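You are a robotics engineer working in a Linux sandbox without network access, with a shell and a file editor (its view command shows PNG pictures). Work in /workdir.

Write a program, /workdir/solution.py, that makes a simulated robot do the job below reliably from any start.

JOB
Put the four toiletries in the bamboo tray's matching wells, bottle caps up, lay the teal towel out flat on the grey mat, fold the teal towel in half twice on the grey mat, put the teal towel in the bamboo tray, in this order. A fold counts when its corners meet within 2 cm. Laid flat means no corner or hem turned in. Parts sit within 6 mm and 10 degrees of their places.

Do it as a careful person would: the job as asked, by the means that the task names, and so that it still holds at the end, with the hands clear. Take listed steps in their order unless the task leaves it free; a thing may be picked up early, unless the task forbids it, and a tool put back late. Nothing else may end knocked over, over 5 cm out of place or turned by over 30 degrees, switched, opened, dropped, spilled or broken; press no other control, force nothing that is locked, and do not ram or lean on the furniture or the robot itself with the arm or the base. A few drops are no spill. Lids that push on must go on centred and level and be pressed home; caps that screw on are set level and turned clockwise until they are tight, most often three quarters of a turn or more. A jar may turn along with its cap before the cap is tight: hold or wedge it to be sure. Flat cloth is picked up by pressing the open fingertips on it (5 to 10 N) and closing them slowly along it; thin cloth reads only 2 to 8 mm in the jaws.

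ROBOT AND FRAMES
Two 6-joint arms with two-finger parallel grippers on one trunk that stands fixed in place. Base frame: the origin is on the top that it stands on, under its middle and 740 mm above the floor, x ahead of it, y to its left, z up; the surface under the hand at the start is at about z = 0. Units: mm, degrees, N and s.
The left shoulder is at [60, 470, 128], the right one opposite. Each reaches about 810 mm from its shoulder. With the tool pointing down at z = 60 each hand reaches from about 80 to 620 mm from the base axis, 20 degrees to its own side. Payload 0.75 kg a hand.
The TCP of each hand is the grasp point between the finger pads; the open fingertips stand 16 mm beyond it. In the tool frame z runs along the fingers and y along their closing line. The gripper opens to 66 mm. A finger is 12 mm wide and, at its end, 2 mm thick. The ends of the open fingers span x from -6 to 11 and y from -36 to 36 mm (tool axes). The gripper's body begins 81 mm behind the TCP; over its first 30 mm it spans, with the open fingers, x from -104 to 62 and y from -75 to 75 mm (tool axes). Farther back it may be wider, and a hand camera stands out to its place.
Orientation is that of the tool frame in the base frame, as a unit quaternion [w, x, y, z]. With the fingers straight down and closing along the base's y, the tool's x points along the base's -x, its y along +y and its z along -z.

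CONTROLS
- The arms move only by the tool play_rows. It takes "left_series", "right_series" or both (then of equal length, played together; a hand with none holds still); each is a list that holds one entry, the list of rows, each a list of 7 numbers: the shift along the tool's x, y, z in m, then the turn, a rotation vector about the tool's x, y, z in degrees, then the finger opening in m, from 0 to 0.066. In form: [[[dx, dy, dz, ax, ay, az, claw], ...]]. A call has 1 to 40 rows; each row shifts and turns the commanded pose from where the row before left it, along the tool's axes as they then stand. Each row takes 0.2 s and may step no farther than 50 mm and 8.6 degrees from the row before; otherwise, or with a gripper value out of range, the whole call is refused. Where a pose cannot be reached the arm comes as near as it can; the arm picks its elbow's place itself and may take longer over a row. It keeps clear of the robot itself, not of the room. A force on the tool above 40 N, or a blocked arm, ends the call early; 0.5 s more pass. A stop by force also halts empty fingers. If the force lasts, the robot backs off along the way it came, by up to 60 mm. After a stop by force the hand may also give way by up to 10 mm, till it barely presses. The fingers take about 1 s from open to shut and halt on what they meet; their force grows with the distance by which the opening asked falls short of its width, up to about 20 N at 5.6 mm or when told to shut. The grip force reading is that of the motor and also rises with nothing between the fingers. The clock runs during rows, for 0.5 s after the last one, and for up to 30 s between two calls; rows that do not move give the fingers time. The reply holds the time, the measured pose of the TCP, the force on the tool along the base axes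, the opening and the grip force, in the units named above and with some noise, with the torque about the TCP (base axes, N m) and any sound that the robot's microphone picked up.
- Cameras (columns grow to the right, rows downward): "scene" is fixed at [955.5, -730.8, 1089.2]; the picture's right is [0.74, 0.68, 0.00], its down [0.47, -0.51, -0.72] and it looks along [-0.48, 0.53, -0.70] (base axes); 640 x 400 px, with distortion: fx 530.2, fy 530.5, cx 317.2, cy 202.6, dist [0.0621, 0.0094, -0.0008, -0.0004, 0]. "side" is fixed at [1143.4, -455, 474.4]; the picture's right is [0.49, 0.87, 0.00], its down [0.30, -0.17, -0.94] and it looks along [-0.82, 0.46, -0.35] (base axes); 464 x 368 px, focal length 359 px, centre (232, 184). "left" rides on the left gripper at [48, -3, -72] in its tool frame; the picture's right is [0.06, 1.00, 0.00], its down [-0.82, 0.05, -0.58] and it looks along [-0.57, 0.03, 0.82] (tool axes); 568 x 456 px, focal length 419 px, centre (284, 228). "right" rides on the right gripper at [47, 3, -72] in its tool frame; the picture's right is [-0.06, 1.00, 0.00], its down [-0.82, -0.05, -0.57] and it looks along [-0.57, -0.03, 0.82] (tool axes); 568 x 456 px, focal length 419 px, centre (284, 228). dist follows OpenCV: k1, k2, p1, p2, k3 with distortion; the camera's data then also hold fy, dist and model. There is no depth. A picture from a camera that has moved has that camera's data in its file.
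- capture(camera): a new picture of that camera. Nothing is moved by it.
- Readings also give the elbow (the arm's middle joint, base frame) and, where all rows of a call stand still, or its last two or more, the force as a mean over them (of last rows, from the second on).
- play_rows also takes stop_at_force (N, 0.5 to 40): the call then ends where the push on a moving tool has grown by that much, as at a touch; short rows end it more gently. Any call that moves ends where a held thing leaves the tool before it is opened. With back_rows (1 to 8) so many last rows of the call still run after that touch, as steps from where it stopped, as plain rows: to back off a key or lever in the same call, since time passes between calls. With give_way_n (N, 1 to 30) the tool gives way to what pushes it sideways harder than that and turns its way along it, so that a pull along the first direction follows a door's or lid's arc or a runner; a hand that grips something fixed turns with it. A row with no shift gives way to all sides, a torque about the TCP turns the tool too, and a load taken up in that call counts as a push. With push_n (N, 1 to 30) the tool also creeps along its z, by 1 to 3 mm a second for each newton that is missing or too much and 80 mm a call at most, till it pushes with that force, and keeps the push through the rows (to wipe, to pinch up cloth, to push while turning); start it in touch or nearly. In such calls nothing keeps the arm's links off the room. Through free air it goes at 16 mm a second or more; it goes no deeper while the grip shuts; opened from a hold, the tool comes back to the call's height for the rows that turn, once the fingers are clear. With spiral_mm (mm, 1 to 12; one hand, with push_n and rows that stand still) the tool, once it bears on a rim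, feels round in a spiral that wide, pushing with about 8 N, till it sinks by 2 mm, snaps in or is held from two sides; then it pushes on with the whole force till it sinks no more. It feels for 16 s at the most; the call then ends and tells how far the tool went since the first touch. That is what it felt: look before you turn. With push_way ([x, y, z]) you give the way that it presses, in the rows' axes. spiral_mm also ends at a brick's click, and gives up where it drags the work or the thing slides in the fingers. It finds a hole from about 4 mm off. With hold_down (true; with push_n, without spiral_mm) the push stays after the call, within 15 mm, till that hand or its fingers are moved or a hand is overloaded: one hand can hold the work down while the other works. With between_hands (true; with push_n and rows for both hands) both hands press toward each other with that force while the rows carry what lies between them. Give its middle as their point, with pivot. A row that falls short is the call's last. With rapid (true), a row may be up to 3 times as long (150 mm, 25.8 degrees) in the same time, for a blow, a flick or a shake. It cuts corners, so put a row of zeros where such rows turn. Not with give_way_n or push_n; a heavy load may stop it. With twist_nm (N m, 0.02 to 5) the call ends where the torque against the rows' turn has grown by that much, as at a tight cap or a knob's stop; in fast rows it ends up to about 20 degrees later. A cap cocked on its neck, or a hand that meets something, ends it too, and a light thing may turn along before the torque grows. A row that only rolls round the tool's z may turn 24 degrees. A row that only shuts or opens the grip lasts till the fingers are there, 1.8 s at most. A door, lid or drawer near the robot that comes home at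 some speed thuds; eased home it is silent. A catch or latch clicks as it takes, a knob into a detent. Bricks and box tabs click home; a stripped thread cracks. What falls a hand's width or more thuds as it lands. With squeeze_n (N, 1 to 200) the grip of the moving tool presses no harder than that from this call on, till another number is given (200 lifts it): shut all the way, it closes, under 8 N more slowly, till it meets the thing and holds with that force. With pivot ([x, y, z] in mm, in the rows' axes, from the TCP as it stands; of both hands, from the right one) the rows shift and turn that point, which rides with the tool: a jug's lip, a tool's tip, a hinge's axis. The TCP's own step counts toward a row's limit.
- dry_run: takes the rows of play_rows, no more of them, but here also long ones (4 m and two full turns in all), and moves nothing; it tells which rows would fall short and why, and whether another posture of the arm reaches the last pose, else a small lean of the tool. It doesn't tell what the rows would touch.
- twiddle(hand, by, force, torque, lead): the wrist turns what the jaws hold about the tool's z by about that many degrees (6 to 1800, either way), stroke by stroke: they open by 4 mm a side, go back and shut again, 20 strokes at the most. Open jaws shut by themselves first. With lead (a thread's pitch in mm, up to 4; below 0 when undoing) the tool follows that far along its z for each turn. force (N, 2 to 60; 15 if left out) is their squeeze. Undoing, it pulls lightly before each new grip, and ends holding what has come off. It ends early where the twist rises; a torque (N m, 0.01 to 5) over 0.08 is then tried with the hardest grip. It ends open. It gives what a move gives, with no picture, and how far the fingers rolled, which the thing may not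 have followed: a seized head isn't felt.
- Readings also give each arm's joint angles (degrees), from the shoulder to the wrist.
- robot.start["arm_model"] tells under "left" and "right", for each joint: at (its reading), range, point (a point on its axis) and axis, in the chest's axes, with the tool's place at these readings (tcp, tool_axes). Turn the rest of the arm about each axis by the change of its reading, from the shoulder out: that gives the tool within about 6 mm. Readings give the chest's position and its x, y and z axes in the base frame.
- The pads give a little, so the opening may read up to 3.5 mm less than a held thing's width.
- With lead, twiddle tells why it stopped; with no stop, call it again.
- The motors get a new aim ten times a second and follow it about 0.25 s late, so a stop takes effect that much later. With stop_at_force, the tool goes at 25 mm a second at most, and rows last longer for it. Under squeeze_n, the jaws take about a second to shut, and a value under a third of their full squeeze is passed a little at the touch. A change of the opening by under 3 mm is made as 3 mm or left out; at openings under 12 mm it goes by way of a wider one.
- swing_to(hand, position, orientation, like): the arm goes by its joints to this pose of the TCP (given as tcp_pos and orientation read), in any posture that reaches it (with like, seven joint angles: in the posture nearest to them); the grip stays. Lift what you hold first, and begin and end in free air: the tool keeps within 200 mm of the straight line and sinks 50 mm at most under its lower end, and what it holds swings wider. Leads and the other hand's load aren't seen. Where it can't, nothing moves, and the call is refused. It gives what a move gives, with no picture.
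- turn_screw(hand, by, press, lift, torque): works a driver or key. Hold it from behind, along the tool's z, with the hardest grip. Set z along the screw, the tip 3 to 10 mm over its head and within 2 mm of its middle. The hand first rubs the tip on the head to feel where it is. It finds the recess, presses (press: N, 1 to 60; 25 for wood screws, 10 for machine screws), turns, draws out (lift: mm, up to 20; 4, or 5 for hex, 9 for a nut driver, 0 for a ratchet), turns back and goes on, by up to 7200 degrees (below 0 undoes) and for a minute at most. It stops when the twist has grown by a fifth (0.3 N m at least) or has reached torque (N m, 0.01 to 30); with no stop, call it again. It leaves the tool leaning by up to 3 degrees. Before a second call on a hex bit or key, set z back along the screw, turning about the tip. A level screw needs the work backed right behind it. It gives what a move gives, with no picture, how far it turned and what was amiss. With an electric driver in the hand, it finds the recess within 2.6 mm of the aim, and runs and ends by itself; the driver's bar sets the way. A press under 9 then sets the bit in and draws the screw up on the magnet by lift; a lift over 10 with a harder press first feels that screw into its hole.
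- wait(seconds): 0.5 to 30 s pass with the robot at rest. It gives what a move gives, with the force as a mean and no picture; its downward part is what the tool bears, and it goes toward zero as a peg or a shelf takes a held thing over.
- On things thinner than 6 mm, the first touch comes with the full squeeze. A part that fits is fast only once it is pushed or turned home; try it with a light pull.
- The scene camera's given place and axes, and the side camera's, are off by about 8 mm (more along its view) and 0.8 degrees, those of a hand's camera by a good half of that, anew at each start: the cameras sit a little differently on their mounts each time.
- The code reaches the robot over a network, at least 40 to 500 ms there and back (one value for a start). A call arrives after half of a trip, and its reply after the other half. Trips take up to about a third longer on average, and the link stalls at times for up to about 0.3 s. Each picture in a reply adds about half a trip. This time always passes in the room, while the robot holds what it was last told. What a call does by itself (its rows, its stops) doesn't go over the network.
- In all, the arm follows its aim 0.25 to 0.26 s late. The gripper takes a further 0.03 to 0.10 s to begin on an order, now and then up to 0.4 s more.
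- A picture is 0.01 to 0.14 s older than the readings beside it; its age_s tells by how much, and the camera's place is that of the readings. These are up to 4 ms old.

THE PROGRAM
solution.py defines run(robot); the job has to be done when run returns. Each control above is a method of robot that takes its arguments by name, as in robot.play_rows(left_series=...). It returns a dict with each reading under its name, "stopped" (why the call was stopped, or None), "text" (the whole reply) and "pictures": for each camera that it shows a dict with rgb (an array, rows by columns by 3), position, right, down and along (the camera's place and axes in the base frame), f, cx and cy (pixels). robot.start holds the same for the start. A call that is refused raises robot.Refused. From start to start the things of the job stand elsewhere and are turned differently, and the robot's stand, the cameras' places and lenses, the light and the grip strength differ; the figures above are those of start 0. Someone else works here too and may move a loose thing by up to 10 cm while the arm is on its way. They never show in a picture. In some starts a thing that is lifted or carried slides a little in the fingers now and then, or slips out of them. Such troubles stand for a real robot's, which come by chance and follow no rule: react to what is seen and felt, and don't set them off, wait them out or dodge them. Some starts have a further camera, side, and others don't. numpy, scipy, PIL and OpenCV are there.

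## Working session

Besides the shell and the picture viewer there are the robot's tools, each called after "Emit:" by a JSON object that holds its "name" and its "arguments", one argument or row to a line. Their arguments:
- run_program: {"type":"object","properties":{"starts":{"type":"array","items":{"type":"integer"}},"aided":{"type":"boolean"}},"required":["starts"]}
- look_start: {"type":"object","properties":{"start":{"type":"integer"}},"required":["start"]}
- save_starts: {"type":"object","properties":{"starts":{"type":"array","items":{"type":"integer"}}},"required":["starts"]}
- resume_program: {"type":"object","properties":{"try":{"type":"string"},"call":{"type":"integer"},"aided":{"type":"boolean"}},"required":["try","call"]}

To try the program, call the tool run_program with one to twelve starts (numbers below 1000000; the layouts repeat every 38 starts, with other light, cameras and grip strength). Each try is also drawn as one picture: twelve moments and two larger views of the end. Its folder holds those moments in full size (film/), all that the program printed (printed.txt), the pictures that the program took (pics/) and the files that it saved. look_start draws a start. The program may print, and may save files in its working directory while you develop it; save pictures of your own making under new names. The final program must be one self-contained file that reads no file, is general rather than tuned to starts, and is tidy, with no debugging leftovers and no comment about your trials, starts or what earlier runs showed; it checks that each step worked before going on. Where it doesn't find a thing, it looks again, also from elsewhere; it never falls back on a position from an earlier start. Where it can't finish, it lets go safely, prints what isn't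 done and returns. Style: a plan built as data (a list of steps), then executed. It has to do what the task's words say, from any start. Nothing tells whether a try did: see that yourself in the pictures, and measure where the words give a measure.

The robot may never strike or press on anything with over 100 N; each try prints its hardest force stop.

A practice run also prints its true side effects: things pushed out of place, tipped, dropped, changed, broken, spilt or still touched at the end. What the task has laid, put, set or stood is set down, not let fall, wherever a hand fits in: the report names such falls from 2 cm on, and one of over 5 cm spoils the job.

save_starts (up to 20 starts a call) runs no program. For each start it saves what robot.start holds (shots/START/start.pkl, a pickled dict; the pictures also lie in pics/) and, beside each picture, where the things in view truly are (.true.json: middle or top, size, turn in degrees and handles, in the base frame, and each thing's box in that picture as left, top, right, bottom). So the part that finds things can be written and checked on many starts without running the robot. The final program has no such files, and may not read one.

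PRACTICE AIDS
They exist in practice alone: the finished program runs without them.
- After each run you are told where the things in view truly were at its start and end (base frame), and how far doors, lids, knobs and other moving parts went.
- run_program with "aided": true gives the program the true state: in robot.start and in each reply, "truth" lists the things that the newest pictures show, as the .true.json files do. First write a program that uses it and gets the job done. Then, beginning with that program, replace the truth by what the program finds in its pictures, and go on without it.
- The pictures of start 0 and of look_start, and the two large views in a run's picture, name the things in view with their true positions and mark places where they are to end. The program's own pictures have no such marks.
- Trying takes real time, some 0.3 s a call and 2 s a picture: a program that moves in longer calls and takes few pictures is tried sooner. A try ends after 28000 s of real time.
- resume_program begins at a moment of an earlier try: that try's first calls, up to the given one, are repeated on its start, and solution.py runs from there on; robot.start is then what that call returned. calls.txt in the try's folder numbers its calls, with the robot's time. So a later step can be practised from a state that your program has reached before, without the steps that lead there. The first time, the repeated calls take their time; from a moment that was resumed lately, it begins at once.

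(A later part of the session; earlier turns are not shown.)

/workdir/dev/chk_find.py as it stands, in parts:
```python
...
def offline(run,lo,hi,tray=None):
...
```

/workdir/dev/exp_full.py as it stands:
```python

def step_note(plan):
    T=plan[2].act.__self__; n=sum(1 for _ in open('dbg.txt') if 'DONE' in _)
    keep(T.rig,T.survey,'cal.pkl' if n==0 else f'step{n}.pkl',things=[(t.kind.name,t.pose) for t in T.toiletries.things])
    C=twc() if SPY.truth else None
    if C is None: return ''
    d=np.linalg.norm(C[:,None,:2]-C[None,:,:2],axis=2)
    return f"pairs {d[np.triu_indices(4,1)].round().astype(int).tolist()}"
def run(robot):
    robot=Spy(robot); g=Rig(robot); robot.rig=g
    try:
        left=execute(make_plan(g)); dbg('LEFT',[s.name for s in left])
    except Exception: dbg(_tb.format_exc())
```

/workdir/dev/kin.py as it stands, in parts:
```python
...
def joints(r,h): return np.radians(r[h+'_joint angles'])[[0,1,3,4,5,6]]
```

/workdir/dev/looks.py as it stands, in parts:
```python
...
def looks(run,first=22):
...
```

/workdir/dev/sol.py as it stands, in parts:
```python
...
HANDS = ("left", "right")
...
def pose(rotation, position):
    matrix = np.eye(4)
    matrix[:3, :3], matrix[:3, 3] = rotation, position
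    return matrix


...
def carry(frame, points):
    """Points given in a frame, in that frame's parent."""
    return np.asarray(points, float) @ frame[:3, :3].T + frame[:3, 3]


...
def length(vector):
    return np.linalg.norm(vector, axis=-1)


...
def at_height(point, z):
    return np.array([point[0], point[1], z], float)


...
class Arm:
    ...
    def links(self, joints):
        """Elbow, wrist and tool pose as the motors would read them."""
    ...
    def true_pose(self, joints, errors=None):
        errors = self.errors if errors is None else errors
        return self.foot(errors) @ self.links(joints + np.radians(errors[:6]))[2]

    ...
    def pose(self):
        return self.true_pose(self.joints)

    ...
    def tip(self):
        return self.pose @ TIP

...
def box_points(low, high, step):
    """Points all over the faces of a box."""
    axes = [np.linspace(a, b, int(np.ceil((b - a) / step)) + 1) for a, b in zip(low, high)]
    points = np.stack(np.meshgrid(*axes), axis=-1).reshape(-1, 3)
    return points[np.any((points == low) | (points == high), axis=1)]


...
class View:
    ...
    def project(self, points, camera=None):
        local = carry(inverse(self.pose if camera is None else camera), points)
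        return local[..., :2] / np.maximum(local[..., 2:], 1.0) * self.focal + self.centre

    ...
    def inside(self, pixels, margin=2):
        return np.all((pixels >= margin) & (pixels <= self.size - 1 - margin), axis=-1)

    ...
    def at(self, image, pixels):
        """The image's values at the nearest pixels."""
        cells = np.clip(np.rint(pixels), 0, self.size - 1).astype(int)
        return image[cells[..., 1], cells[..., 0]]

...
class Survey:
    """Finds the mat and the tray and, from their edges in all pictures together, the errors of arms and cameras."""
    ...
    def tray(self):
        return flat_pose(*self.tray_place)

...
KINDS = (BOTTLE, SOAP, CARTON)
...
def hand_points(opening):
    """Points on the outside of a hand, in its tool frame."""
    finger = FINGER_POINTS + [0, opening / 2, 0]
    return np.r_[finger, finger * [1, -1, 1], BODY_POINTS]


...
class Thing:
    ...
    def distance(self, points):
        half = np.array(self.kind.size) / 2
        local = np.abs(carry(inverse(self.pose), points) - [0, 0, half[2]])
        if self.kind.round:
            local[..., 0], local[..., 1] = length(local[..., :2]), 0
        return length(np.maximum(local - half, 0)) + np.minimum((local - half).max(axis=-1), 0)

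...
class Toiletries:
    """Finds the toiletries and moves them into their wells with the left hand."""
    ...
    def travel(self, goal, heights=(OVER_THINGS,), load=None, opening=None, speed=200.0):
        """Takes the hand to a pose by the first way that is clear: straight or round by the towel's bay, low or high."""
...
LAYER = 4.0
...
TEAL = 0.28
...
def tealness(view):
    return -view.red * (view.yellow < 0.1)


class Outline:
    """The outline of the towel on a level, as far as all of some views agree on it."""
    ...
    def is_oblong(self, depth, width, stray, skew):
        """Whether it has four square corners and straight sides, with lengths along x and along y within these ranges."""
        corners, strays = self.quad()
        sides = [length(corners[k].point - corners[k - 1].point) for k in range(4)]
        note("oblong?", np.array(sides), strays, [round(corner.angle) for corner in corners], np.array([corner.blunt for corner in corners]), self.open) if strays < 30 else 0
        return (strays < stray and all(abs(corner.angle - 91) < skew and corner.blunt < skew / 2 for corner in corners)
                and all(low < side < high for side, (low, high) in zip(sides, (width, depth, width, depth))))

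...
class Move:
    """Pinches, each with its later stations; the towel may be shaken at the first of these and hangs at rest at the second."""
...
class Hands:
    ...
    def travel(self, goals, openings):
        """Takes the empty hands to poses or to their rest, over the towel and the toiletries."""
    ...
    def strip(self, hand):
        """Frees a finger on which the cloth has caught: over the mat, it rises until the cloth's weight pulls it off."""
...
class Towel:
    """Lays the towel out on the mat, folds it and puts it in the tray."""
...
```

```bash
cd /workdir && cat src/60_toiletries.py
```

```text
# ---------------------------------------------------------------- putting the toiletries in

# Where the left hand looks for toiletries from: x and y from the tray's middle, height of the fingertips, yaw and lean.
WELLS_VIEW = (-100, -100, 200, 0, -10)
SEARCH_VIEWS = [[WELLS_VIEW, (70, -130, 220, 0, 10), (70, -10, 220, 0, 10), (70, 70, 220, 35, 8), (20, 100, 220, 85, 5)],
                [(-60, 100, 220, 100, 0), (120, 130, 200, 140, -10), (0, 120, 230, -90, -10), (130, -40, 200, -80, -5),
                 (0, -120, 230, -90, 0), (-60, -230, 220, 0, -5)]]
SPARE_SPOTS = [(0, 140), (0, 60), (-70, 140), (70, 170)]  # from the mat's middle
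OVER_THINGS = 108.0
GOOD_MATCH, SURE_MATCH = 0.55, 0.77


@dataclass(eq=False)
class Transfer:
    """A way to move a thing: the tool's pose in the thing's frame, and the thing's goal in the tray's frame."""
    thing: Thing
    grasp: np.ndarray
    opening: float
    cost: float
    goal: np.ndarray = None
    well: np.ndarray = None


class Toiletries:
    """Finds the toiletries and moves them into their wells with the left hand."""

    def __init__(self, rig, survey):
        self.rig, self.survey, self.arm = rig, survey, rig.arms["left"]
        self.things, self.stale = [], True

    def well_of(self, thing):
        local = inverse(self.survey.tray) @ thing.pose
        turned = 0 if thing.kind.round else abs(wrapped(heading(local[:, 0]), 180))
        if thing.upright and turned < 8 and abs(local[2, 3] - thing.kind.floor) < 4:
            return next((well for well in thing.kind.wells if length(local[:2, 3] - well[:2]) < 5), None)
        return None

    def loose(self):
        return [thing for thing in self.things if self.well_of(thing) is None]

    def others(self, thing):
        return [other for other in self.things if other is not thing]

    def missing(self, kind):
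        return len(kind.wells) - sum(thing.kind is kind for thing in self.things)

    # ------------------------------------------------------------ moving among them

    def travel(self, goal, heights=(OVER_THINGS,), load=None, opening=None, speed=200.0):
        """Takes the hand to a pose by the first way that is clear: straight or round by the towel's bay, low or high."""
        arm, tray = self.arm, self.survey.tray
        points = hand_points(max(arm.opening, opening or 0, arm.gap))
        if load:
            points = np.r_[points, carry(inverse(arm.pose) @ load.pose, load.outline())]
        ways = []
        for height, route in itertools.product(heights, ([], [0], [1], [0, 1])):
            try:
                ends = [arm.raised(tool, max(height, (tool @ TIP)[2, 3])) for tool in (arm.pose, goal)]
                bay = at_height(carry(tray, [30, 25, 0]), min((tool @ TIP)[2, 3] for tool in ends))
                way = ends[:1] + [arm.leant(bay, ends[k][:3, :3]) for k in route] + ends[1:]
                room = min(clearance(carry(arm.true_pose(joints), points), self.others(load), tray) for joints in arm.track(way)[12:])
            except Failed:
                continue
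            ways.append((room, way))
            if room >= 8:
                break
        if not ways:
            raise Failed("there is no way for the left hand")
        self.move(max(ways, key=lambda pair: pair[0])[1] + [goal], speed=speed, openings=opening and {"left": opening})

    def move(self, way, **options):
        stopped = self.rig.move({"left": way}, rest=1, **options)
        if stopped:
            raise Failed(stopped)

    def look_from(self, x, y, z, yaw, lean):
        self.travel(self.arm.leant(self.survey.tray[:3, 3] + [x, y, z], pointing(yaw, lean)), opening=OPEN)
        return self.rig.look("left")

    # ------------------------------------------------------------ finding them

    def look_round(self, places, views=()):
        """Adds the views from some places to others, and measures the tray anew."""
        views = [*views, *(self.look_from(*place) for place in places)]
        if not self.follow_tray(views, 20 * len(views)):
            self.survey.find_tray(self.rig.look("scene"))
            self.follow_tray(views, 0)
        return views

    def find(self):
        """Looks about until all four are found, in their wells or elsewhere."""
        views = []
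        for places in SEARCH_VIEWS:
            views = self.look_round(places, views)
            self.things = []
            for kind, well in ((kind, well) for kind in KINDS for well in kind.wells):
                thing, score = self.seated(kind, well, views)
                if score > GOOD_MATCH and self.well_of(thing) is well:
                    self.things.append(thing)
            for fallen, kind in itertools.product((False, True)[:1 + (len(views) > len(places))], KINDS):
                self.things += self.recognise(kind, views, fallen) if self.missing(kind) else []
            if not any(self.missing(kind) for kind in KINDS):
                self.stale = False
                return
        raise Failed("not found: " + ", ".join(kind.name for kind in KINDS if self.missing(kind)))

    def recognise(self, kind, views, fallen):
        """The things of a kind that are still missing, as far as the views show them."""
        sightings = [(place, view) for view in views for place in badges(kind, view, fallen, self.things)
                     if TABLE_AREA[0][0] < place[0] < TABLE_AREA[1][0] and abs(place[1]) < TABLE_AREA[1][1]]
        if kind is CARTON and not fallen:
            sightings += [(place, None) for place in white_posts(views, self.things)]
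        apart, found = 45 if fallen else 12, []
        while sightings:
            near = max(([pair for pair in sightings if length(pair[0] - place) < apart] for place, _ in sightings), key=len)
            sightings = [pair for pair in sightings if all(pair is not other for other in near)]
            place = np.mean([place for place, _ in near], axis=0)
            on_tray = np.abs(carry(inverse(self.survey.tray), place)[:2]).max() < TRAY_HALF
            shown = sorted({view for _, view in near}, key=lambda view: length(view.pose[:3, 3] - place))[:3] if fallen else views
            for level in (TRAY_FLOOR, TRAY_RIM) if on_tray else (0,):
                frames = resting_poses(kind, place + UP * level, fallen)
                found.append(locate(kind, frames, 34 if fallen else 16, shown, self.things, 5.0 if fallen else 3.0))
        result = []
        for thing, score in sorted(found, key=lambda pair: -pair[1]):
            note("  cand", kind.name, fallen, thing.middle, round(thing.pose[2, 2], 2), score)
            needed = SURE_MATCH if fallen or thing.pose[2, 3] > 3 else GOOD_MATCH + 0.1
            if score > needed and all(other.distance(thing.middle) > 5 for other in self.things + result):
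                result.append(thing)
        return result[:self.missing(kind)]

    def seated(self, kind, well, views):
        """The thing that stands in a well, and how well the views bear that out."""
        frame = shifted(self.survey.tray @ flat_pose(*well[:2], 0), UP * kind.floor)
        frame, score = refine(kind, frame, np.eye(3), [2, 2, 2, 2, 2, 0.01 if kind.round else 2], views, self.things)
        colour, height = kind.badge
        ring = carry(frame, rings((min(kind.size[:2]) / 2 - 1, height)))
        coloured = max(np.mean(view.at(view.paint[colour], view.project(ring)) & view.inside(view.project(ring))) for view in views)
        return Thing(kind, frame), score * (coloured > 0.15 or kind is CARTON)

    def follow_tray(self, views, enough):
        """Measures the tray anew, and with it what stands in it, if the views show enough of its edges."""
        tray, agreeing = sight_tray(self.survey.tray, views, self.things, [6, 6, 0.5, 1], [22, 14, 7, 3, 2])
        note("follow", tray[:2, 3] - self.survey.tray[:2, 3], agreeing)
        if agreeing >= enough:
            seated, before = [thing for thing in self.things if self.well_of(thing) is not None], self.survey.tray
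            self.survey.tray_place = np.r_[tray[:2, 3], heading(tray[:, 0])]
            for thing in seated:
                thing.pose = self.survey.tray @ inverse(before) @ thing.pose
        return agreeing >= enough

    # ------------------------------------------------------------ choosing what to do

    def grasps(self, thing, leans):
        """The grasps with a level closing line that the hand can take on a thing without touching anything else."""
        kind, axes = thing.kind, thing.pose[:3, :3]
        if thing.upright:
            point, yaws = carry(thing.pose, UP * kind.grip_height), heading(axes[:, 0]) + np.array(kind.grip_yaws)
        else:
            longest = axes[:, np.argmax(length(axes[:2].T) * kind.size)]
            point, yaws = thing.middle + 8 * axes[:, 2] * (kind is not SOAP), heading(longest) + np.array([0, 180])
            point[2] = max(point[2] - 8, carry(thing.pose, thing.outline())[:, 2].min() + 5)
        for yaw, lean in itertools.product(yaws, leans):
            wanted = pose(pointing(yaw, lean), point + UP * abs(lean) / 12 * (not thing.upright)) @ inverse(TIP)
            try:
                tool = self.arm.leant((wanted @ TIP)[:3, 3], wanted[:3, :3], most=8)
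            except Failed:
                continue
            opening = min(OPEN, thing.width(wanted) + 2 * FINGER_ROOM)
            room = clearance(carry(tool, hand_points(opening)), self.others(thing), self.survey.tray)
            if room > 1:
                cost = (-3 * min(room, 18) + 0.5 * abs(lean) + 2 * length(turn_of(tool[:3, :3].T @ wanted[:3, :3]))
                        + 0.05 * abs(np.degrees(self.arm.solve(tool)[5] - self.arm.joints[5])) + 0.8 * (thing.width(wanted) - min(kind.size[:2])))
                yield Transfer(thing, inverse(thing.pose) @ wanted, opening, cost), room

    def with_goals(self, transfer, goals, well=None):
        """The transfer with each of these goals at which the hand can set the thing down."""
        arm, tray, thing = self.arm, self.survey.tray, transfer.thing
        roll = arm.solve(self.grasp_pose(transfer))[5]
        for goal in goals:
            tool = tray @ goal @ transfer.grasp
            joints = [arm.solve(shifted(tool, UP * z)) for z in (0, 35)]
            if all(values is not None for values in joints):
                points = carry(tool, hand_points(transfer.opening))
                room = min([other.distance(points).min() for other in self.others(thing)] + [14])
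                if well is None:
                    room = min(room, clearance(np.r_[points, carry(tray @ goal, thing.outline()) + UP * 5], self.others(thing), tray))
                cost = (-3 * room + 0.05 * abs(np.degrees(joints[0][5] - roll)) + 0.5 * max(0, np.degrees(max(abs(roll), abs(joints[0][5]))) - 150)
                        + 0.1 * length(thing.middle - carry(tray, goal[:3, 3])))
                if room > 3:
                    yield Transfer(thing, transfer.grasp, transfer.opening, transfer.cost + cost, goal, well)

    def spare_goals(self, thing, rotation):
        """Poses, in the tray's frame, in which a thing may rest on a spare spot of the mat, tipped as by this rotation."""
        tipped = Thing(thing.kind, pose(rotation, np.zeros(3))).resting()
        return [inverse(self.survey.tray) @ self.survey.mat @ flat_pose(x, y, yaw) @ shifted(tipped.pose, -at_height(tipped.middle, 0))
                for x, y in SPARE_SPOTS for yaw in range(0, 360, 30)]

    def into_well(self, thing):
        taken = [self.well_of(other) for other in self.things]
        well = next(well for well in thing.kind.wells if all(well is not other for other in taken))
        for transfer, room in self.grasps(thing, (0, -8, 8, 16, 24)) if thing.upright else []:
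            yaws = np.arange(0, 360, 90) - heading(-transfer.grasp[:, 0]) if thing.kind.round else (0, 180)
            if room > 3 or thing.kind is SOAP:
                yield from self.with_goals(transfer, [shifted(flat_pose(*well[:2], yaw), UP * thing.kind.floor) for yaw in yaws], well)

    def stood_up(self, thing):
        for transfer, _ in self.grasps(thing, (0, -12, 12, -24, 24, -34, 34, -42, 42, -50, 50)):
            if abs(transfer.grasp[2, 1]) < 0.2:
                yield from self.with_goals(transfer, self.spare_goals(thing, np.eye(3)))

    def moved_aside(self, thing):
        for transfer, _ in self.grasps(thing, (0, -12, 12, -24, 24)):
            for option in self.with_goals(transfer, self.spare_goals(thing, thing.pose[:3, :3])):
                placed = Thing(thing.kind, self.survey.tray @ option.goal)
                option.cost += 60 * abs(unit(at_height(placed.middle - self.arm.shoulder, 0)) @ placed.pose[:3, 2])
                yield option

    def choose(self):
        """The best next transfer: into a well, else upright onto the mat, else just to where there is room."""
        for ways in (self.into_well, self.stood_up, self.moved_aside):
            best = min((transfer for thing in self.loose() for transfer in ways(thing)), key=lambda transfer: transfer.cost, default=None)
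            if best:
                note("choose", ways.__name__, best.thing.kind.name, (self.grasp_pose(best) @ TIP)[:3, 3], self.grasp_pose(best)[:3, 2], round(best.cost))
                return best
        raise Failed("the hand finds no hold on the " + self.loose()[0].kind.name)

    # ------------------------------------------------------------ taking and setting down

    def grasp_pose(self, transfer):
        wanted = transfer.thing.pose @ transfer.grasp
        return self.arm.leant((wanted @ TIP)[:3, 3], wanted[:3, :3], most=12)

    def pick(self, transfer):
        """Looks at a thing from close by, takes it and checks the grip; gives its pose in the tool frame."""
        arm, thing = self.arm, transfer.thing
        above = arm.raised(self.grasp_pose(transfer), OVER_THINGS + max(0, thing.pose[2, 3] - 10))
        back = arm.raised(shifted(above, 25 * unit(at_height(above[:3, 0], 0))), (above @ TIP)[2, 3])
        self.travel(back if clearance(carry(back, hand_points(OPEN)), self.others(thing), self.survey.tray) > 12 else above, opening=OPEN)
        view = self.rig.look("left")
        if view.inside(view.project(thing.middle), 10):
            turns = range(-12, 13, 4) if thing.upright and not thing.kind.round else [0]
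            seen, score = locate(thing.kind, [thing.pose @ flat_pose(0, 0, yaw) for yaw in turns], 9, [view], self.others(thing), width=4.0)
            note("close", thing.kind.name, seen.middle - thing.middle, score)
            if score < GOOD_MATCH:
                raise Failed(f"the {thing.kind.name} is no longer where it was seen")
            thing.pose = seen.pose if thing.upright else shifted(thing.pose, at_height(seen.middle - thing.middle, 0))
        tool, top = self.grasp_pose(transfer), carry(thing.pose, thing.outline())[:, 2].max()
        self.move([above, arm.raised(tool, top + 18)], speed=120, openings={"left": transfer.opening})
        self.move(arm.raised(tool, (tool @ TIP)[2, 3] + 8), speed=55)
        self.move(tool, speed=30)
        note("at", arm.pose[:3, 3] - tool[:3, 3])
        self.rig.grip({"left": 0}, 0.6)
        note("grip", arm.gap, thing.width(tool))
        if not min(thing.kind.size) - 4.5 < arm.gap < thing.width(thing.pose @ transfer.grasp) + (1.5 if thing.upright else 6):
            raise Failed(f"the fingers did not close on the {thing.kind.name}")
        held = inverse(arm.pose) @ thing.pose
        held = pose(turn(np.degrees(np.cross(held[:3, :3] @ transfer.grasp[:3, 1], [0, 1, 0]))), np.zeros(3)) @ held
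        held[1, 3] -= Thing(thing.kind, held).middle[1]
        thing.pose = arm.pose @ held
        return held

    def measure_hold(self, thing, held, view):
        """The thing's pose in the tool frame as the hand's camera shows it, even if it has slid or turned in the fingers."""
        tool, kind = self.arm.pose, thing.kind
        if self.arm.gap < min(kind.size) - 6:
            raise Failed(f"the {kind.name} has slipped out of the fingers")
        spread = [3, 1, 3, 0.7, 4, 0.7]
        frame, score = refine(kind, tool @ held, tool[:3, :3], spread, [view], reaches=(10, 5, 3, 2))
        for angles, enough, lead in (([0], 0.88, 0.03), (range(-36, 37, 4), 0.72, 0.15)):
            if score < enough:
                tipped = [tool @ nudge([0, 0, 0, 0, angle, 0]) @ held for angle in angles]
                guesses = search(kind, tipped, tool[:3, :3].T[[0, 2]], 22, [view], 6.0)[:3]
                other = max((refine(kind, guess, tool[:3, :3], spread, [view], reaches=(10, 5, 3, 2)) for guess in guesses), key=lambda pair: pair[1])
                frame, score = other if other[1] > score + lead else (frame, score)
        note("hold", (inverse(tool) @ frame)[:3, 3] - held[:3, 3], turn_of((inverse(tool) @ frame @ inverse(held))[:3, :3]), score)
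        thing.pose = frame if score > 0.45 else tool @ held
        return inverse(tool) @ thing.pose

    def carry_to(self, transfer, held, height):
        """Carries the held thing, as low as the way allows, until it hangs over its goal with its lowest point at a height."""
        thing = transfer.thing
        thing.pose = self.arm.pose @ held
        tool = Thing(thing.kind, self.survey.tray @ transfer.goal).resting(height).pose @ inverse(held)
        hanging = max(self.arm.tip[2, 3] - carry(thing.pose, thing.outline())[:, 2].min(), (tool @ TIP)[2, 3] - height)
        self.travel(tool, [hanging + TRAY_RIM + 14, hanging + OVER_THINGS - 10], load=thing, speed=130)

    def let_go(self):
        self.rig.grip({"left": min(OPEN, self.arm.gap + 12)}, 0.6)
        tool = self.arm.pose
        self.move([self.arm.raised(tool, (tool @ TIP)[2, 3] + 25), self.arm.raised(tool, max(OVER_THINGS, (tool @ TIP)[2, 3] + 25))], speed=100)
        self.rig.grip({"left": OPEN})

    def set_aside(self, transfer, held):
        """Sets the held thing down on the mat."""
        thing = transfer.thing
        self.carry_to(transfer, held, 20)
        held = self.measure_hold(thing, held, self.rig.look("left"))
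        for height in (6, 0.5):
            self.move(Thing(thing.kind, self.survey.tray @ transfer.goal).resting(height).pose @ inverse(held), speed=30)
        thing.pose = self.survey.tray @ transfer.goal
        self.let_go()
        self.stale = not thing.upright

    def line_up(self, transfer, held, offset):
        """Comes down in steps to just over the well, by what the camera shows of the thing and the tray."""
        tray = self.survey.tray
        for height, look in ((12, True), (7, True), (4.5, False), (2.5, False)):
            if look:
                view = self.rig.look("left")
                held = self.measure_hold(transfer.thing, held, view)
                tray, agreeing = sight_tray(tray, [view], self.things, [1.5, 1.5, 0.7, 0.4], [12, 6, 3, 2])
                note("tray", carry(tray, transfer.well) - carry(self.survey.tray, transfer.well), agreeing)
            seat = shifted(tray @ transfer.goal, [*offset, 0]) @ inverse(held)
            self.move(shifted(seat, UP * (TRAY_RIM + height - transfer.thing.kind.floor)), speed=25)
        note("lined", (self.arm.pose @ held)[:3, 3] - (seat @ held)[:3, 3] - UP * (TRAY_RIM + height - transfer.thing.kind.floor))
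        return held, seat

    def set_in(self, transfer, held):
        """Lowers the held thing into its well, feeling whether it enters, and checks that it stands there."""
        arm, thing, kind = self.arm, transfer.thing, transfer.thing.kind
        self.carry_to(transfer, held, TRAY_RIM + 20)
        for offset in [(0, 0), (0, 0), (1.5, 0.7), (-1.5, -0.7)]:
            held, seat = self.line_up(transfer, held, offset)
            lowest = max(0.5, TRAY_RIM + 1.5 - (seat @ TIP)[2, 3])
            entered = shifted(seat, UP * max(lowest, TRAY_RIM - 8 - kind.floor))
            self.rig.move({"left": entered}, speed=20, rest=1)
            foot = (entered @ held)[:3, 3]
            held = self.measure_hold(thing, held, self.rig.look("left"))
            short = (arm.pose @ held)[:3, 3] - foot
            note("entered", short)
            if short[2] < 3.5 and length(short[:2]) < 3.5:
                break
            self.move(shifted(seat, UP * (TRAY_RIM + 18 - kind.floor)), speed=40)
        else:
            spare = Transfer(thing, inverse(held), transfer.opening, 0)
            thing.pose = arm.pose @ held
            for option in sorted(self.with_goals(spare, self.spare_goals(thing, np.eye(3))), key=lambda option: option.cost)[:1]:
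                self.set_aside(option, held)
            raise Failed(f"the {kind.name} does not go into its well")
        self.rig.move({"left": shifted(seat, UP * lowest)}, speed=30, rest=1)
        thing.pose = self.survey.tray @ transfer.goal
        self.let_go()
        view = self.rig.look("left")
        self.follow_tray([view], 30)
        self.things.remove(thing)
        seen, score = self.seated(kind, transfer.well, [view])
        self.things.append(seen)
        note("seated", seen.pose[:3, 3] - thing.pose[:3, 3], turn_of(seen.pose[:3, :3]), score)
        if score < GOOD_MATCH or self.well_of(seen) is None:
            raise Failed(f"the {kind.name} is not seen in its well")

    # ------------------------------------------------------------ steps of the plan

    def move_one(self):
        """Puts a thing in its well, or else sets it down where it can be gripped better."""
        transfer = self.choose()
        (self.set_aside if transfer.well is None else self.set_in)(transfer, self.pick(transfer))

    def are_in(self):
        if self.stale:
            self.find()
            note("found", *[f"{thing.kind.name} {thing.middle.round()} {thing.pose[2, 2]:.1f} {self.well_of(thing) is not None}" for thing in self.things])
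        return not self.loose()

    def are_still_in(self):
        self.stale = True
        return self.are_in()

    def release(self):
        self.stale = True
        if self.arm.opening < OPEN:
            self.let_go()
```

```bash
cd /workdir && cat dev/fake.py dev/chk_moves.py dev/off.py dev/brief.py dev/looks.py dev/build.py; ls dev runs | head -150
```

```text
"""A kinematic stand-in: executes rows exactly, so that programs can be dry-tested offline."""
import sys; sys.path.insert(0,'/workdir/dev')
from chk_moves import *
class Kin:
    def __init__(s,g): s.g=g; s.gap={h:66. for h in HANDS}; s.cloth=4.
    def reply(s):
        r={'stopped':None}
        for h,a in s.g.arms.items():
            T=a.links(a.next)[2]; q=Rotation.from_matrix(T[:3,:3]).as_quat()
            r.update({h+'_orientation':np.roll(q,1),h+'_tcp_pos':T[:3,3],h+'_finger_gap':max(s.cloth,a.opening),h+'_wrist_force':[0,0,12],h+'_joint angles':np.insert(np.degrees(a.next),2,0)})
        return r
    def play_rows(s,**k): return s.reply()
    def wait(s,**k): return s.reply()
def kinematic(g):
    k=Kin(g); g.robot=k
    for a in g.arms.values():
        a.next=a.joints.copy()
        def commands(path,push=0.0,a=a): a.next=np.array(path[-1]); return list(path)
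        a.commands=commands
    return k
def shape(T,corners):
    o=Outline.__new__(Outline); c=np.array([at_height(p,0) for p in corners]); o.points=np.concatenate([np.linspace(a,b,int(length(b-a)/2),endpoint=False) for a,b in zip(c,np.roll(c,-1,0))])
    o.seen=np.ones(len(o.points),bool); o.open=cv2.contourArea(o.points[:,:2].astype(np.float32))/280/410; o.middle=c.mean(0); o.shades=[]; return o
def rect(x0,x1,y0,y1): return [(x0,y0),(x1,y0),(x1,y1),(x0,y1)]
def seated(T):
    return [Thing(k,T.survey.tray@pose(np.eye(3),at_height(w,k.floor))) for k in KINDS for w in k.wells]
if __name__=='__main__':
  for run in ('runs/026_start28','runs/026_start49','runs/026_start2'):
    i,vs,o,t=looks(run)[0]; T=towel_for(run,vs); k=kinematic(T.rig); x,y=T.survey.mat_place[:2]; T.hands.things=seated(T); print(run,x,y)
    def go(f,*a):
        t0=time.time()
        try: f(*a); print('  ok',round(time.time()-t0,1))
        except Failed as e: print('  FAILED',e); T.hands.holds.clear()
        T.hands.travel({},{})
    go(T.hands.hang_and_lay,next(T.by_corner(o)))
    T.last_hold=np.zeros(3); go(T.hands.hang_and_lay,T.by_long_edge(shape(T,[(410,-465),(430,-46),(165,-24),(160,-150)]),False)[0])
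    T.last_spread=-1; go(T.hands.hang_and_lay,T.by_long_edge(shape(T,rect(200,480,min(y,-20)-205,min(y,-20)+205)),False)[0])
    go(T.fold_along,shape(T,rect(x-140,x+140,y-205,y+205)))
    k.cloth=9; T.look=lambda z: shape(T,rect(x-125,x+15,-365,45))
    go(T.fold_across,shape(T,rect(x-125,x+15,y-205,y+205)))
    k.cloth=16; go(T.pack,shape(T,rect(x-125,x+15,-150,45)))
import sys; sys.path.insert(0,'/workdir/dev')
from looks import *
def towel_for(run,vs):
    d=pickle.load(open(run+'/cal.pkl','rb')); sv=Survey.__new__(Survey); sv.mat_place=d['mat']; sv.tray_place=d['tray']
    return Towel(vs[0].rig,sv)
if __name__=='__main__':
  for run in sys.argv[1:]:
    for i,vs,o,t in looks(run)[1:]:
        if o is None or t is None: continue
        T=towel_for(run,vs); t0=time.time()
        for m in itertools.chain(T.by_long_edge(o),T.by_diagonal(o),T.by_corner(o)):
            ok=T.hands.can_take(m.pinches)
            print(run[5:],i,m.name,[p.point[:2].round() for p in m.pinches.values()],ok,round(time.time()-t0,1))
            if ok: break
import sys,pickle,json,glob;sys.path.insert(0,'/workdir/dev')
import sol
from sol import *
from montage import mont,save,label
np.set_printoptions(precision=2,suppress=True,linewidth=200)
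class Fake:
    def __init__(s,st): s.start=st
def start(n):
    st=pickle.load(open(f'/workdir/shots/{n}/start.pkl','rb')); th=json.load(open(f'/workdir/shots/{n}/pics/000_scene.true.json'))['things']
    return Rig(Fake(st)),st,th
def truth_of(th):
    m=[t for t in th if t['name']=='grey mat'][0]['top']; t=[t for t in th if 'tray' in t['name'] and 'centre' in t][0]['centre']
    return np.array(m),at_height(t,0)
def readlog(d):
    out=[]
    with open(d+'/log.pkl','rb') as f:
        while True:
            try: out.append(pickle.load(f))
            except EOFError: return out
KN={'boxed soap':'SOAP','toothpaste carton':'CARTON','little shampoo bottle':'BOTTLE'}
def views_of(run,first=0,cams=('left','right','scene')):
    """(call, View, truth, reply) for each capture; every View has its own rig."""
    L=readlog(run if '/' in run else '/workdir/runs/'+run); out=[]; st0=L[0][2]
    if not all(h in st0.get('pictures',{}) for h in HANDS):
        n0=run.split('start')[-1]; first_run=sorted(glob.glob(f'/workdir/runs/*_start{n0}/log.pkl'))
        st0=next(s for s in (pickle.load(open(f,'rb'))[2] for f in first_run) if all(h in s.get('pictures',{}) for h in HANDS))
    for i,(n,kw,d) in enumerate(L):
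        if 'left_orientation' in d: last=d
        if n=='capture' and i>=first and kw['camera'] in cams:
            g=Rig(Fake(st0)); g.take(last)
            if 'state' in d:
                for h in HANDS: g.arms[h].errors=d['state']['errors'][h]
                g.scene_error=d['state']['scene']
            out.append((i,View(g,kw['camera'],d['pictures'][kw['camera']]),d.get('truth'),d))
    return out
def things_of(truth):
    return [(Thing(getattr(sol,KN[t['name']]),flat_pose(*t['centre'][:2],t['yaw']+90)),t) for t in truth or [] if t['name'] in KN and 'centre' in t]
import sys,re
for run in sys.argv[1:]:
    out=[]
    for l in open(run+'/dbg.txt'):
        t=re.sub(r'^\[\d+ \d+s\] ','',l.strip())
        if t.startswith('look'): out.append('|'+t.split()[2] if len(t.split())>2 else '|')
        elif t.startswith('MOVE'): out.append(t[5:].replace(' ',''))
        elif t.startswith('gaps'): out.append('('+t[5:]+')')
        elif t.startswith('FAILED'): out.append('!'+t[7:50])
        elif t.startswith('END_YAW'): out.append(t[:12])
        elif t.startswith('KEPT') and 'cal' not in t: out.append(t)
        elif t.startswith('STOP') and 'held thing' not in t: out.append(t[:70])
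        elif 'Error' in t: out.append(t)
    print(run[9:],' '.join(out))
import sys; sys.path.insert(0,'/workdir/dev')
from chk_towel import *
def looks(run,first=22):
    out=[]
    for G in groups(run,first):
        if len(G)<2 or not any(v[1].camera=='scene' for v in G): continue
        vs=sorted([v[1] for v in G],key=lambda v:v.camera!='scene'); t=[towel_of(v[2]) for v in G if towel_of(v[2])]; t=t[0] if t else None
        try: o=Outline(vs)
        except Failed: o=None
        out.append((G[0][0],vs,o,t))
    return out
if __name__=='__main__':
    sel=sys.argv[1]; ims=[]; cols=int(sys.argv[2])
    for run in sys.argv[3:]:
        L=eval(f'looks(run)[{sel}]')
        ims+=[top(vs,o,t,f"{run[9:]} {i} {t and t['lies_open']}",lo=np.array([130,-570]),hi=np.array([630,270]),step=2.5) for i,vs,o,t in L]
    save('/workdir/view/a.png',mont(ims,cols,1.0))
import glob,re
def source(notes=True):
    s=''.join(open(f).read() for f in sorted(glob.glob('/workdir/src/*.py'))).rstrip('\n')+'\n'
    return s if notes else re.sub(r'(?m)^ *note\(.*\n','',s)
if __name__=='__main__':
    import sys
    s=source(False)
    if len(sys.argv)>1:
        s=source()+'\n\n'+open('/workdir/dev/harness.py').read()+'\n'+open(sys.argv[1]).read()
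    open('/workdir/solution.py','w').write(s); open('/workdir/dev/sol.py','w').write(source()+'\n\ndef note(*a):\n    print(*a)\ndef truth_now(o):\n    return 0\ndef truth_note(o):\n    return 0\n')
    compile(s,'solution.py','exec')
dev:
__pycache__
allpics.py
an1.py
an_edge.py
an_edge2.py
an_fric.py
an_k.py
brief.py
build.py
cal004.py
calls.py
chk_edge.py
chk_find.py
chk_flat.py
chk_moves.py
chk_shift.py
chk_things.py
chk_towel.py
chk_views.py
cl.py
exp_c1.py
exp_c2.py
exp_c3.py
exp_c4.py
exp_c5.py
exp_c6.py
exp_f1.py
exp_f2.py
exp_fric.py
exp_full.py
exp_p1.py
exp_p2.py
exp_p3.py
exp_r1.py
exp_t1.py
exp_t2.py
exp_w1.py
exp_w2.py
fake.py
fing.py
fing2.py
fing3.py
fitm.py
harness.py
kin.py
last.sh
looks.py
montage.py
mot.py
off.py
pick_views.py
pics.py
pinches.py
pinchstat.py
pnp.pkl
pnp.py
sag.py
shots.py
sol.py
vis.py
ws.py
zoomheld.py

runs:
003_start0
004_start0
004_start4
004_start7
005_start1
005_start5
005_start8
006_start0
007_start0
008_start0
009_start0
010_start0
011_start0
012_start0
013_start0
014_start0
015_start0
016_start0
017_start0
018_start0
019_start0
020_start0
021_start0
022_start0
022_start12
022_start24
022_start28
022_start33
022_start5
022_start7
022_start8
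023_start1
023_start12
023_start16
023_start19
023_start24
023_start25
023_start28
023_start33
023_start34
023_start5
023_start7
023_start8
024_start1
024_start24
024_start25
024_start28
024_start40
024_start41
024_start42
024_start44
024_start47
024_start48
024_start49
024_start51
025_start1
025_start24
025_start28
025_start40
025_start47
025_start49
026_start10
026_start11
026_start13
026_start14
026_start2
026_start24
026_start28
026_start3
026_start47
026_start49
026_start6
026_start9
027_start10
027_start11
027_start13
027_start14
027_start15
027_start17
027_start2
027_start24
027_start28
027_start3
027_start6
027_start9
```

```bash
cd /workdir && cat > dev/chk_moves.py <<'EOF'
import sys,time; sys.path.insert(0,'/workdir/dev')
from looks import *
def towel_for(run,vs):
    d=pickle.load(open(run+'/cal.pkl','rb')); g=vs[0].rig; sv=Survey(g); sv.mat_place=d['mat']; sv.tray_place=d['tray']
    return Towel(g,sv,Toiletries(g,sv))
EOF
cat > dev/fake.py <<'EOF'
"""A kinematic stand-in: executes rows exactly, so that programs can be dry-tested offline."""
import sys; sys.path.insert(0,'/workdir/dev')
from chk_moves import *
import sol
class Kin:
    class Refused(Exception): pass
    def __init__(s,g): s.g=g; s.gap={h:66. for h in HANDS}; s.cloth=4.; s.room=1e9
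    def reply(s):
        r={'stopped':None}
        for h,a in s.g.arms.items():
            T=a.links(a.next)[2]; q=Rotation.from_matrix(T[:3,:3]).as_quat()
            r.update({h+'_orientation':np.roll(q,1),h+'_tcp_pos':T[:3,3],h+'_finger_gap':max(s.cloth,a.opening),h+'_wrist_force':[0,0,12],h+'_joint angles':np.insert(np.degrees(a.next),2,0)})
        return r
    def play_rows(s,**k): return s.reply()
    def wait(s,**k): return s.reply()
def kinematic(g,T):
    k=Kin(g); g.robot=k
    for a in g.arms.values():
        a.next=a.joints.copy()
        def commands(path,push=0.0,a=a):
            a.next=np.array(path[-1])
            for j in path:
                P=carry(a.true_pose(np.array(j)),hand_points(a.opening)); r=min(t.distance(P).min() for t in T.toiletries.things)
                k.room=min(k.room,r)
            return list(path)
        a.commands=commands
    return k
def shape(T,corners):
    o=Outline.__new__(Outline); c=np.array([at_height(p,0) for p in corners]); o.points=np.concatenate([np.linspace(a,b,int(length(b-a)/2),endpoint=False) for a,b in zip(c,np.roll(c,-1,0))])
    o.seen=np.ones(len(o.points),bool); o.open=cv2.contourArea(o.points[:,:2].astype(np.float32))/283/418; o.middle=c.mean(0); o.shades=[]; return o
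def rect(x0,x1,y0,y1): return [(x0,y0),(x1,y0),(x1,y1),(x0,y1)]
def seated(T):
    return [Thing(k,T.survey.tray@pose(np.eye(3),at_height(w,k.floor))) for k in KINDS for w in k.wells]
if __name__=='__main__':
  sol.note=lambda *a: print('     ',*a) if a[0] in('MOVE','pinch') else 0
  sol.tw=lambda:None
  for run in sys.argv[1:]:
    i,vs,o,t=looks(run)[0]; T=towel_for(run,vs); k=kinematic(T.rig,T); x,y=T.survey.mat_place[:2]; T.toiletries.things=seated(T); print(run,x,y)
    RealOutline=sol.Outline
    def go(name,f,*shapes):
        t0=time.time(); k.room=1e9; shapes=list(shapes)
        T.outline=lambda z=0: shapes.pop(0) if len(shapes)>1 else shapes[0]
        try: f(); print('  ok',name,round(time.time()-t0,1),'room',round(k.room))
        except Failed as e: print('  FAILED',name,e); T.hands.holds.clear()
        T.hands.travel({},{})
    T.rig.look=lambda cam: None
    go('draw',T.open_up,o)
    go('diag',T.open_up,shape(T,[(400,-440),(440,-200),(290,60),(250,-150)]))
    go('spread',T.open_up,shape(T,[(410,-465),(430,-46),(165,-24),(160,-150)]))
    go('spread2',T.open_up,shape(T,rect(200,480,y-208,y+208)))
    class O:
        def __init__(s,*a,**k): pass
        def corner_near(s,p,r=0): return p
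    sol.Outline=O
    go('fold1',T.fold_along,shape(T,rect(x-150,x+133,y-209,y+209)))
    k.cloth=7
    go('fold2',T.fold_across,shape(T,rect(x-135,x+5,y-209,y+209)),shape(T,rect(x-135,x+5,-358,60)))
    k.cloth=12; T.toiletries.look_round=lambda *a:0
    go('pack',T.pack,shape(T,rect(x-135,x+10,-145,60)))
    k.cloth=4
    for h in HANDS: go('strip '+h,lambda:T.hands.strip(h),o)
    T.last=Move('',{}); go('fetch',T.open_up,shape(T,rect(x-100,x+50,y+330,y+480)))
    sol.Outline=RealOutline
EOF
python3 dev/build.py dev/exp_full.py; for r in runs/029_start*; do python3 - <<EOF
import pickle;d=pickle.load(open('$r/cal.pkl','rb'));print('$r',d['mat'].round(),d['tray'].round())
EOF
done
```

```text
runs/029_start10 [396. -28.   0.] [347. 362.   0.]
runs/029_start11 [437. -80.  -0.] [391. 310.  -0.]
runs/029_start13 [382. -31.   0.] [333. 359.   0.]
runs/029_start14 [385. -29.  -0.] [339. 362.  -0.]
runs/029_start15 [382. -29.   0.] [333. 361.   0.]
runs/029_start17 [435. -82.  -0.] [390. 308.  -0.]
runs/029_start2 [379. -28.  -0.] [333. 362.  -0.]
runs/029_start24 [436. -81.  -0.] [391. 310.  -0.]
runs/029_start28 [385.  21.   0.] [337. 411.   0.]
runs/029_start3 [385. -25.   1.] [334. 365.   0.]
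runs/029_start6 [430. -79.   0.] [382. 311.   0.]
runs/029_start9 [388. -32.  -1.] [345. 359.  -1.]
```

```bash
cd /workdir && time python3 dev/fake.py runs/029_start24 runs/029_start28 runs/029_start2
```

```text
runs/029_start24 436.1730632310462 -80.86739616465657
      MOVE draw
      pinch right [ 499. -341.    0.] [ 0.  0. -1.] 0
  ok draw 1.1 room 156
      MOVE diagonal
      pinch left [296.  23.   0.] [ 0.  0. -1.] 180 right [ 394. -402.    0.] [ 0.  0. -1.] 180
  ok diag 1.2 room 50
      MOVE spread 1 [27, 38]
      pinch left [414. -67.   1.] [-0.02 -0.41 -0.91] 180 right [ 398. -429.    0.] [ 0.  0. -1.] 0
  ok spread 1.0 room 31
      MOVE spread -1 [27, 27]
      pinch left [215. 105.   1.] [ 0.  0. -1.] 0 right [ 215. -267.    1.] [ 0.  0. -1.] 180
  ok spread2 0.5 room 18
      pinch left [554. 108.   1.] [-0.   -0.31 -0.95] 180 right [ 554. -270.    1.] [ 0.  0. -1.] 0
  ok fold1 0.3 room 10
      pinch right [ 369. -273.    2.] [-0.    0.12 -0.99] 0
  ok fold2 0.2 room 93
      pinch left [369.  42.   7.] [-0.   -0.29 -0.96] 0
  ok pack 0.3 room 33
  ok strip left 0.1 room 147
  ok strip right 0.1 room 234
      MOVE fetch
      pinch left [360. 273.   6.] [ 0.  0. -1.] 0
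  ok fetch 1.8 room -10
runs/029_start28 384.7981037809015 20.928830039504486
      MOVE draw
      pinch right [ 442. -326.    0.] [ 0.  0. -1.] 0
  ok draw 1.1 room 140
      MOVE diagonal
      pinch left [296.  23.   0.] [ 0.  0. -1.] 180 right [ 394. -402.    0.] [ 0.  0. -1.] 180
  ok diag 1.2 room 60
      MOVE spread 1 [27, 38]
      pinch left [414. -67.   1.] [-0.02 -0.41 -0.91] 180 right [ 398. -429.    0.] [ 0.  0. -1.] 180
  ok spread 1.0 room 59
      MOVE spread -1 [27, 27]
      pinch left [215. 207.   1.] [ 0.  0. -1.] 0 right [ 215. -165.    1.] [ 0.  0. -1.] 180
  ok spread2 0.5 room 17
      pinch left [503. 210.   1.] [ 0.  0. -1.] 180 right [ 503. -168.    1.] [ 0.  0. -1.] 0
  ok fold1 0.3 room 9
      pinch right [ 318. -171.    2.] [-0.    0.12 -0.99] 0
  ok fold2 0.2 room 163
      pinch left [318.  42.   7.] [-0.   -0.29 -0.96] 180
  ok pack 0.2 room 48
  ok strip left 0.1 room 141
  ok strip right 0.1 room 161
      MOVE fetch
      pinch left [309. 375.   6.] [ 0.  0. -1.] 0
  ok fetch 1.7 room -9
runs/029_start2 379.46145554641174 -28.32623154776473
      MOVE draw
      pinch right [ 355. -238.    0.] [ 0.47  0.18 -0.87] 0
  ok draw 1.0 room 144
      MOVE diagonal
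      pinch left [296.  23.   0.] [ 0.  0. -1.] 180 right [ 394. -402.    0.] [ 0.  0. -1.] 180
  ok diag 1.2 room 62
      MOVE spread 1 [27, 38]
      pinch left [414. -67.   1.] [-0.02 -0.41 -0.91] 180 right [ 398. -429.    0.] [ 0.  0. -1.] 180
  ok spread 1.1 room 57
      MOVE spread -1 [27, 27]
      pinch left [215. 158.   1.] [ 0.  0. -1.] 0 right [ 215. -214.    1.] [ 0.  0. -1.] 180
  ok spread2 0.6 room 17
      pinch left [497. 161.   1.] [ 0.  0. -1.] 180 right [ 497. -217.    1.] [ 0.  0. -1.] 0
  ok fold1 0.3 room 9
      pinch right [ 312. -220.    2.] [-0.    0.12 -0.99] 0
  ok fold2 0.2 room 134
      pinch left [312.  42.   7.] [ 0.   -0.29 -0.96] 180
  ok pack 0.3 room 48
  ok strip left 0.1 room 145
  ok strip right 0.1 room 192
      MOVE fetch
      pinch left [304. 326.   6.] [ 0.  0. -1.] 0
  ok fetch 1.9 room -10
real	0m25.671s
user	0m25.127s
sys	0m0.765s
```

```bash
cd /workdir && cat > dev/chk_snag.py <<'EOF'
import sys; sys.path.insert(0,'/workdir/dev')
from looks import *
import sol
sol.note=lambda *a:0
for run in sys.argv[1:]:
    out=[]
    for i,vs,o,t in looks(run):
        sc=vs[0]; r=[]
        for v in vs[1:]:
            below=sc.project(v.arm.tip[:3,3]+box_points([-30,-40,-70],[30,40,-20],10))
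            r.append(np.mean((sc.at(tealness(sc),below)>TEAL)&sc.inside(below)))
        s=f'{i}:{max(r):.2f}' if max(r)>0 else '.'
        if o is not None:
            fl=o.open>0.93 and o.is_oblong((265,301),(400,436),20,16)
            o1=Outline(vs,LAYER).is_oblong((122,150),(400,434),16,20); o2=Outline(vs,2*LAYER).is_oblong((126,162),(182,220),16,24); o3=Outline(vs,14).is_oblong((178,224),(124,164),18,26)
            s+=f"[{t and t['lies_open']}{'F'*bool(fl)}{'1'*bool(o1)}{'2'*bool(o2)}{'P'*bool(o3)}]"
        out.append(s)
    print(run[9:],' '.join(out))
EOF
time python3 dev/chk_snag.py runs/029_start*
```

```text
start10 .[0.31] .[0.33] .[0.46] .[0.56] .[0.48] .[0.53] .[0.79] .[0.99F] .[0.511] .[0.5] .[0.272] .[0.26P]
start11 .[0.31] .[0.5] .[0.59] .[0.94] .[0.94] .[0.95] .[1.0F] .[0.511] .[0.48] .[0.272] .[0.26P]
start13 .[0.33] .[0.36] .[0.49] .[0.57] .[0.6] .[0.7]
start14 .[0.33] .[0.53] .[0.52] .[0.88] .[0.99F] .[0.51] .[0.49] .[0.262] .[0.25P]Traceback (most recent call last):
  File "/workdir/dev/chk_snag.py", line 10, in <module>
    below=sc.project(v.arm.tip[:3,3]+box_points([-30,-40,-70],[30,40,-20],10))
                     ^^^^^^^^^
AttributeError: 'NoneType' object has no attribute 'tip'

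real	0m18.839s
user	0m18.296s
sys	0m1.103s
```

```bash
cd /workdir && sed -i 's/for v in vs\[1:\]:/for v in [v for v in vs if v.arm]:/; s/if o is not None:/if o is not None and r:/; s/{max(r):.2f}. if max(r)>0/{max(r):.2f}'"'"' if r and max(r)>0/' dev/chk_snag.py && time python3 dev/chk_snag.py runs/029_start{15,17,2,24,28,3,6,9}
```

```text
start15 .[0.32] .[0.5] .[0.6] .[0.66] .[0.72] .[0.73] .[0.73] .[0.73] .[0.44] .[0.72]
start17 .[0.36] .[0.5] .[0.62] 92:0.45[0.24] 105:0.43[0.23] 110:0.42[0.23] 115:0.42[0.23] 120:0.42[0.23] 125:0.43[0.23] 130:0.43[0.23] 135:0.42[0.23] 140:0.43[0.23]
start2 .[0.35] .[0.38] .[0.48] .[0.46] .[0.59] .[0.59] .[0.56] .[0.4] .[0.53]
start24 .[0.33] .[0.61] .[0.54] .[0.82] 109:0.01[0.99F] .[0.511] .[0.48] .[0.262] .[0.25P]
start28 .[0.33] .[0.48] .[0.56] .[0.99F] .[0.511] .[0.48] .[0.262] .[0.26P]
start3 .[0.34] .[0.5] .[0.6] .[0.96] .[1.0F] .[0.511] .[0.49] .[0.262] .[0.26P]
start6 .[0.33] .[0.35] .[0.48] .[0.47] .[0.58] .[0.8] .[0.83] .[0.75] .[0.76]
start9 .[0.3] .[0.31] .[0.56] .[0.52] .[0.57] .[0.88] .[1.0F] .[0.51] .[0.49] .[0.262] .[0.27P]
real	0m30.193s
user	0m29.759s
sys	0m1.152s
```

```bash
cd /workdir && python3 dev/build.py dev/exp_full.py
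```

```text
(no output)
```

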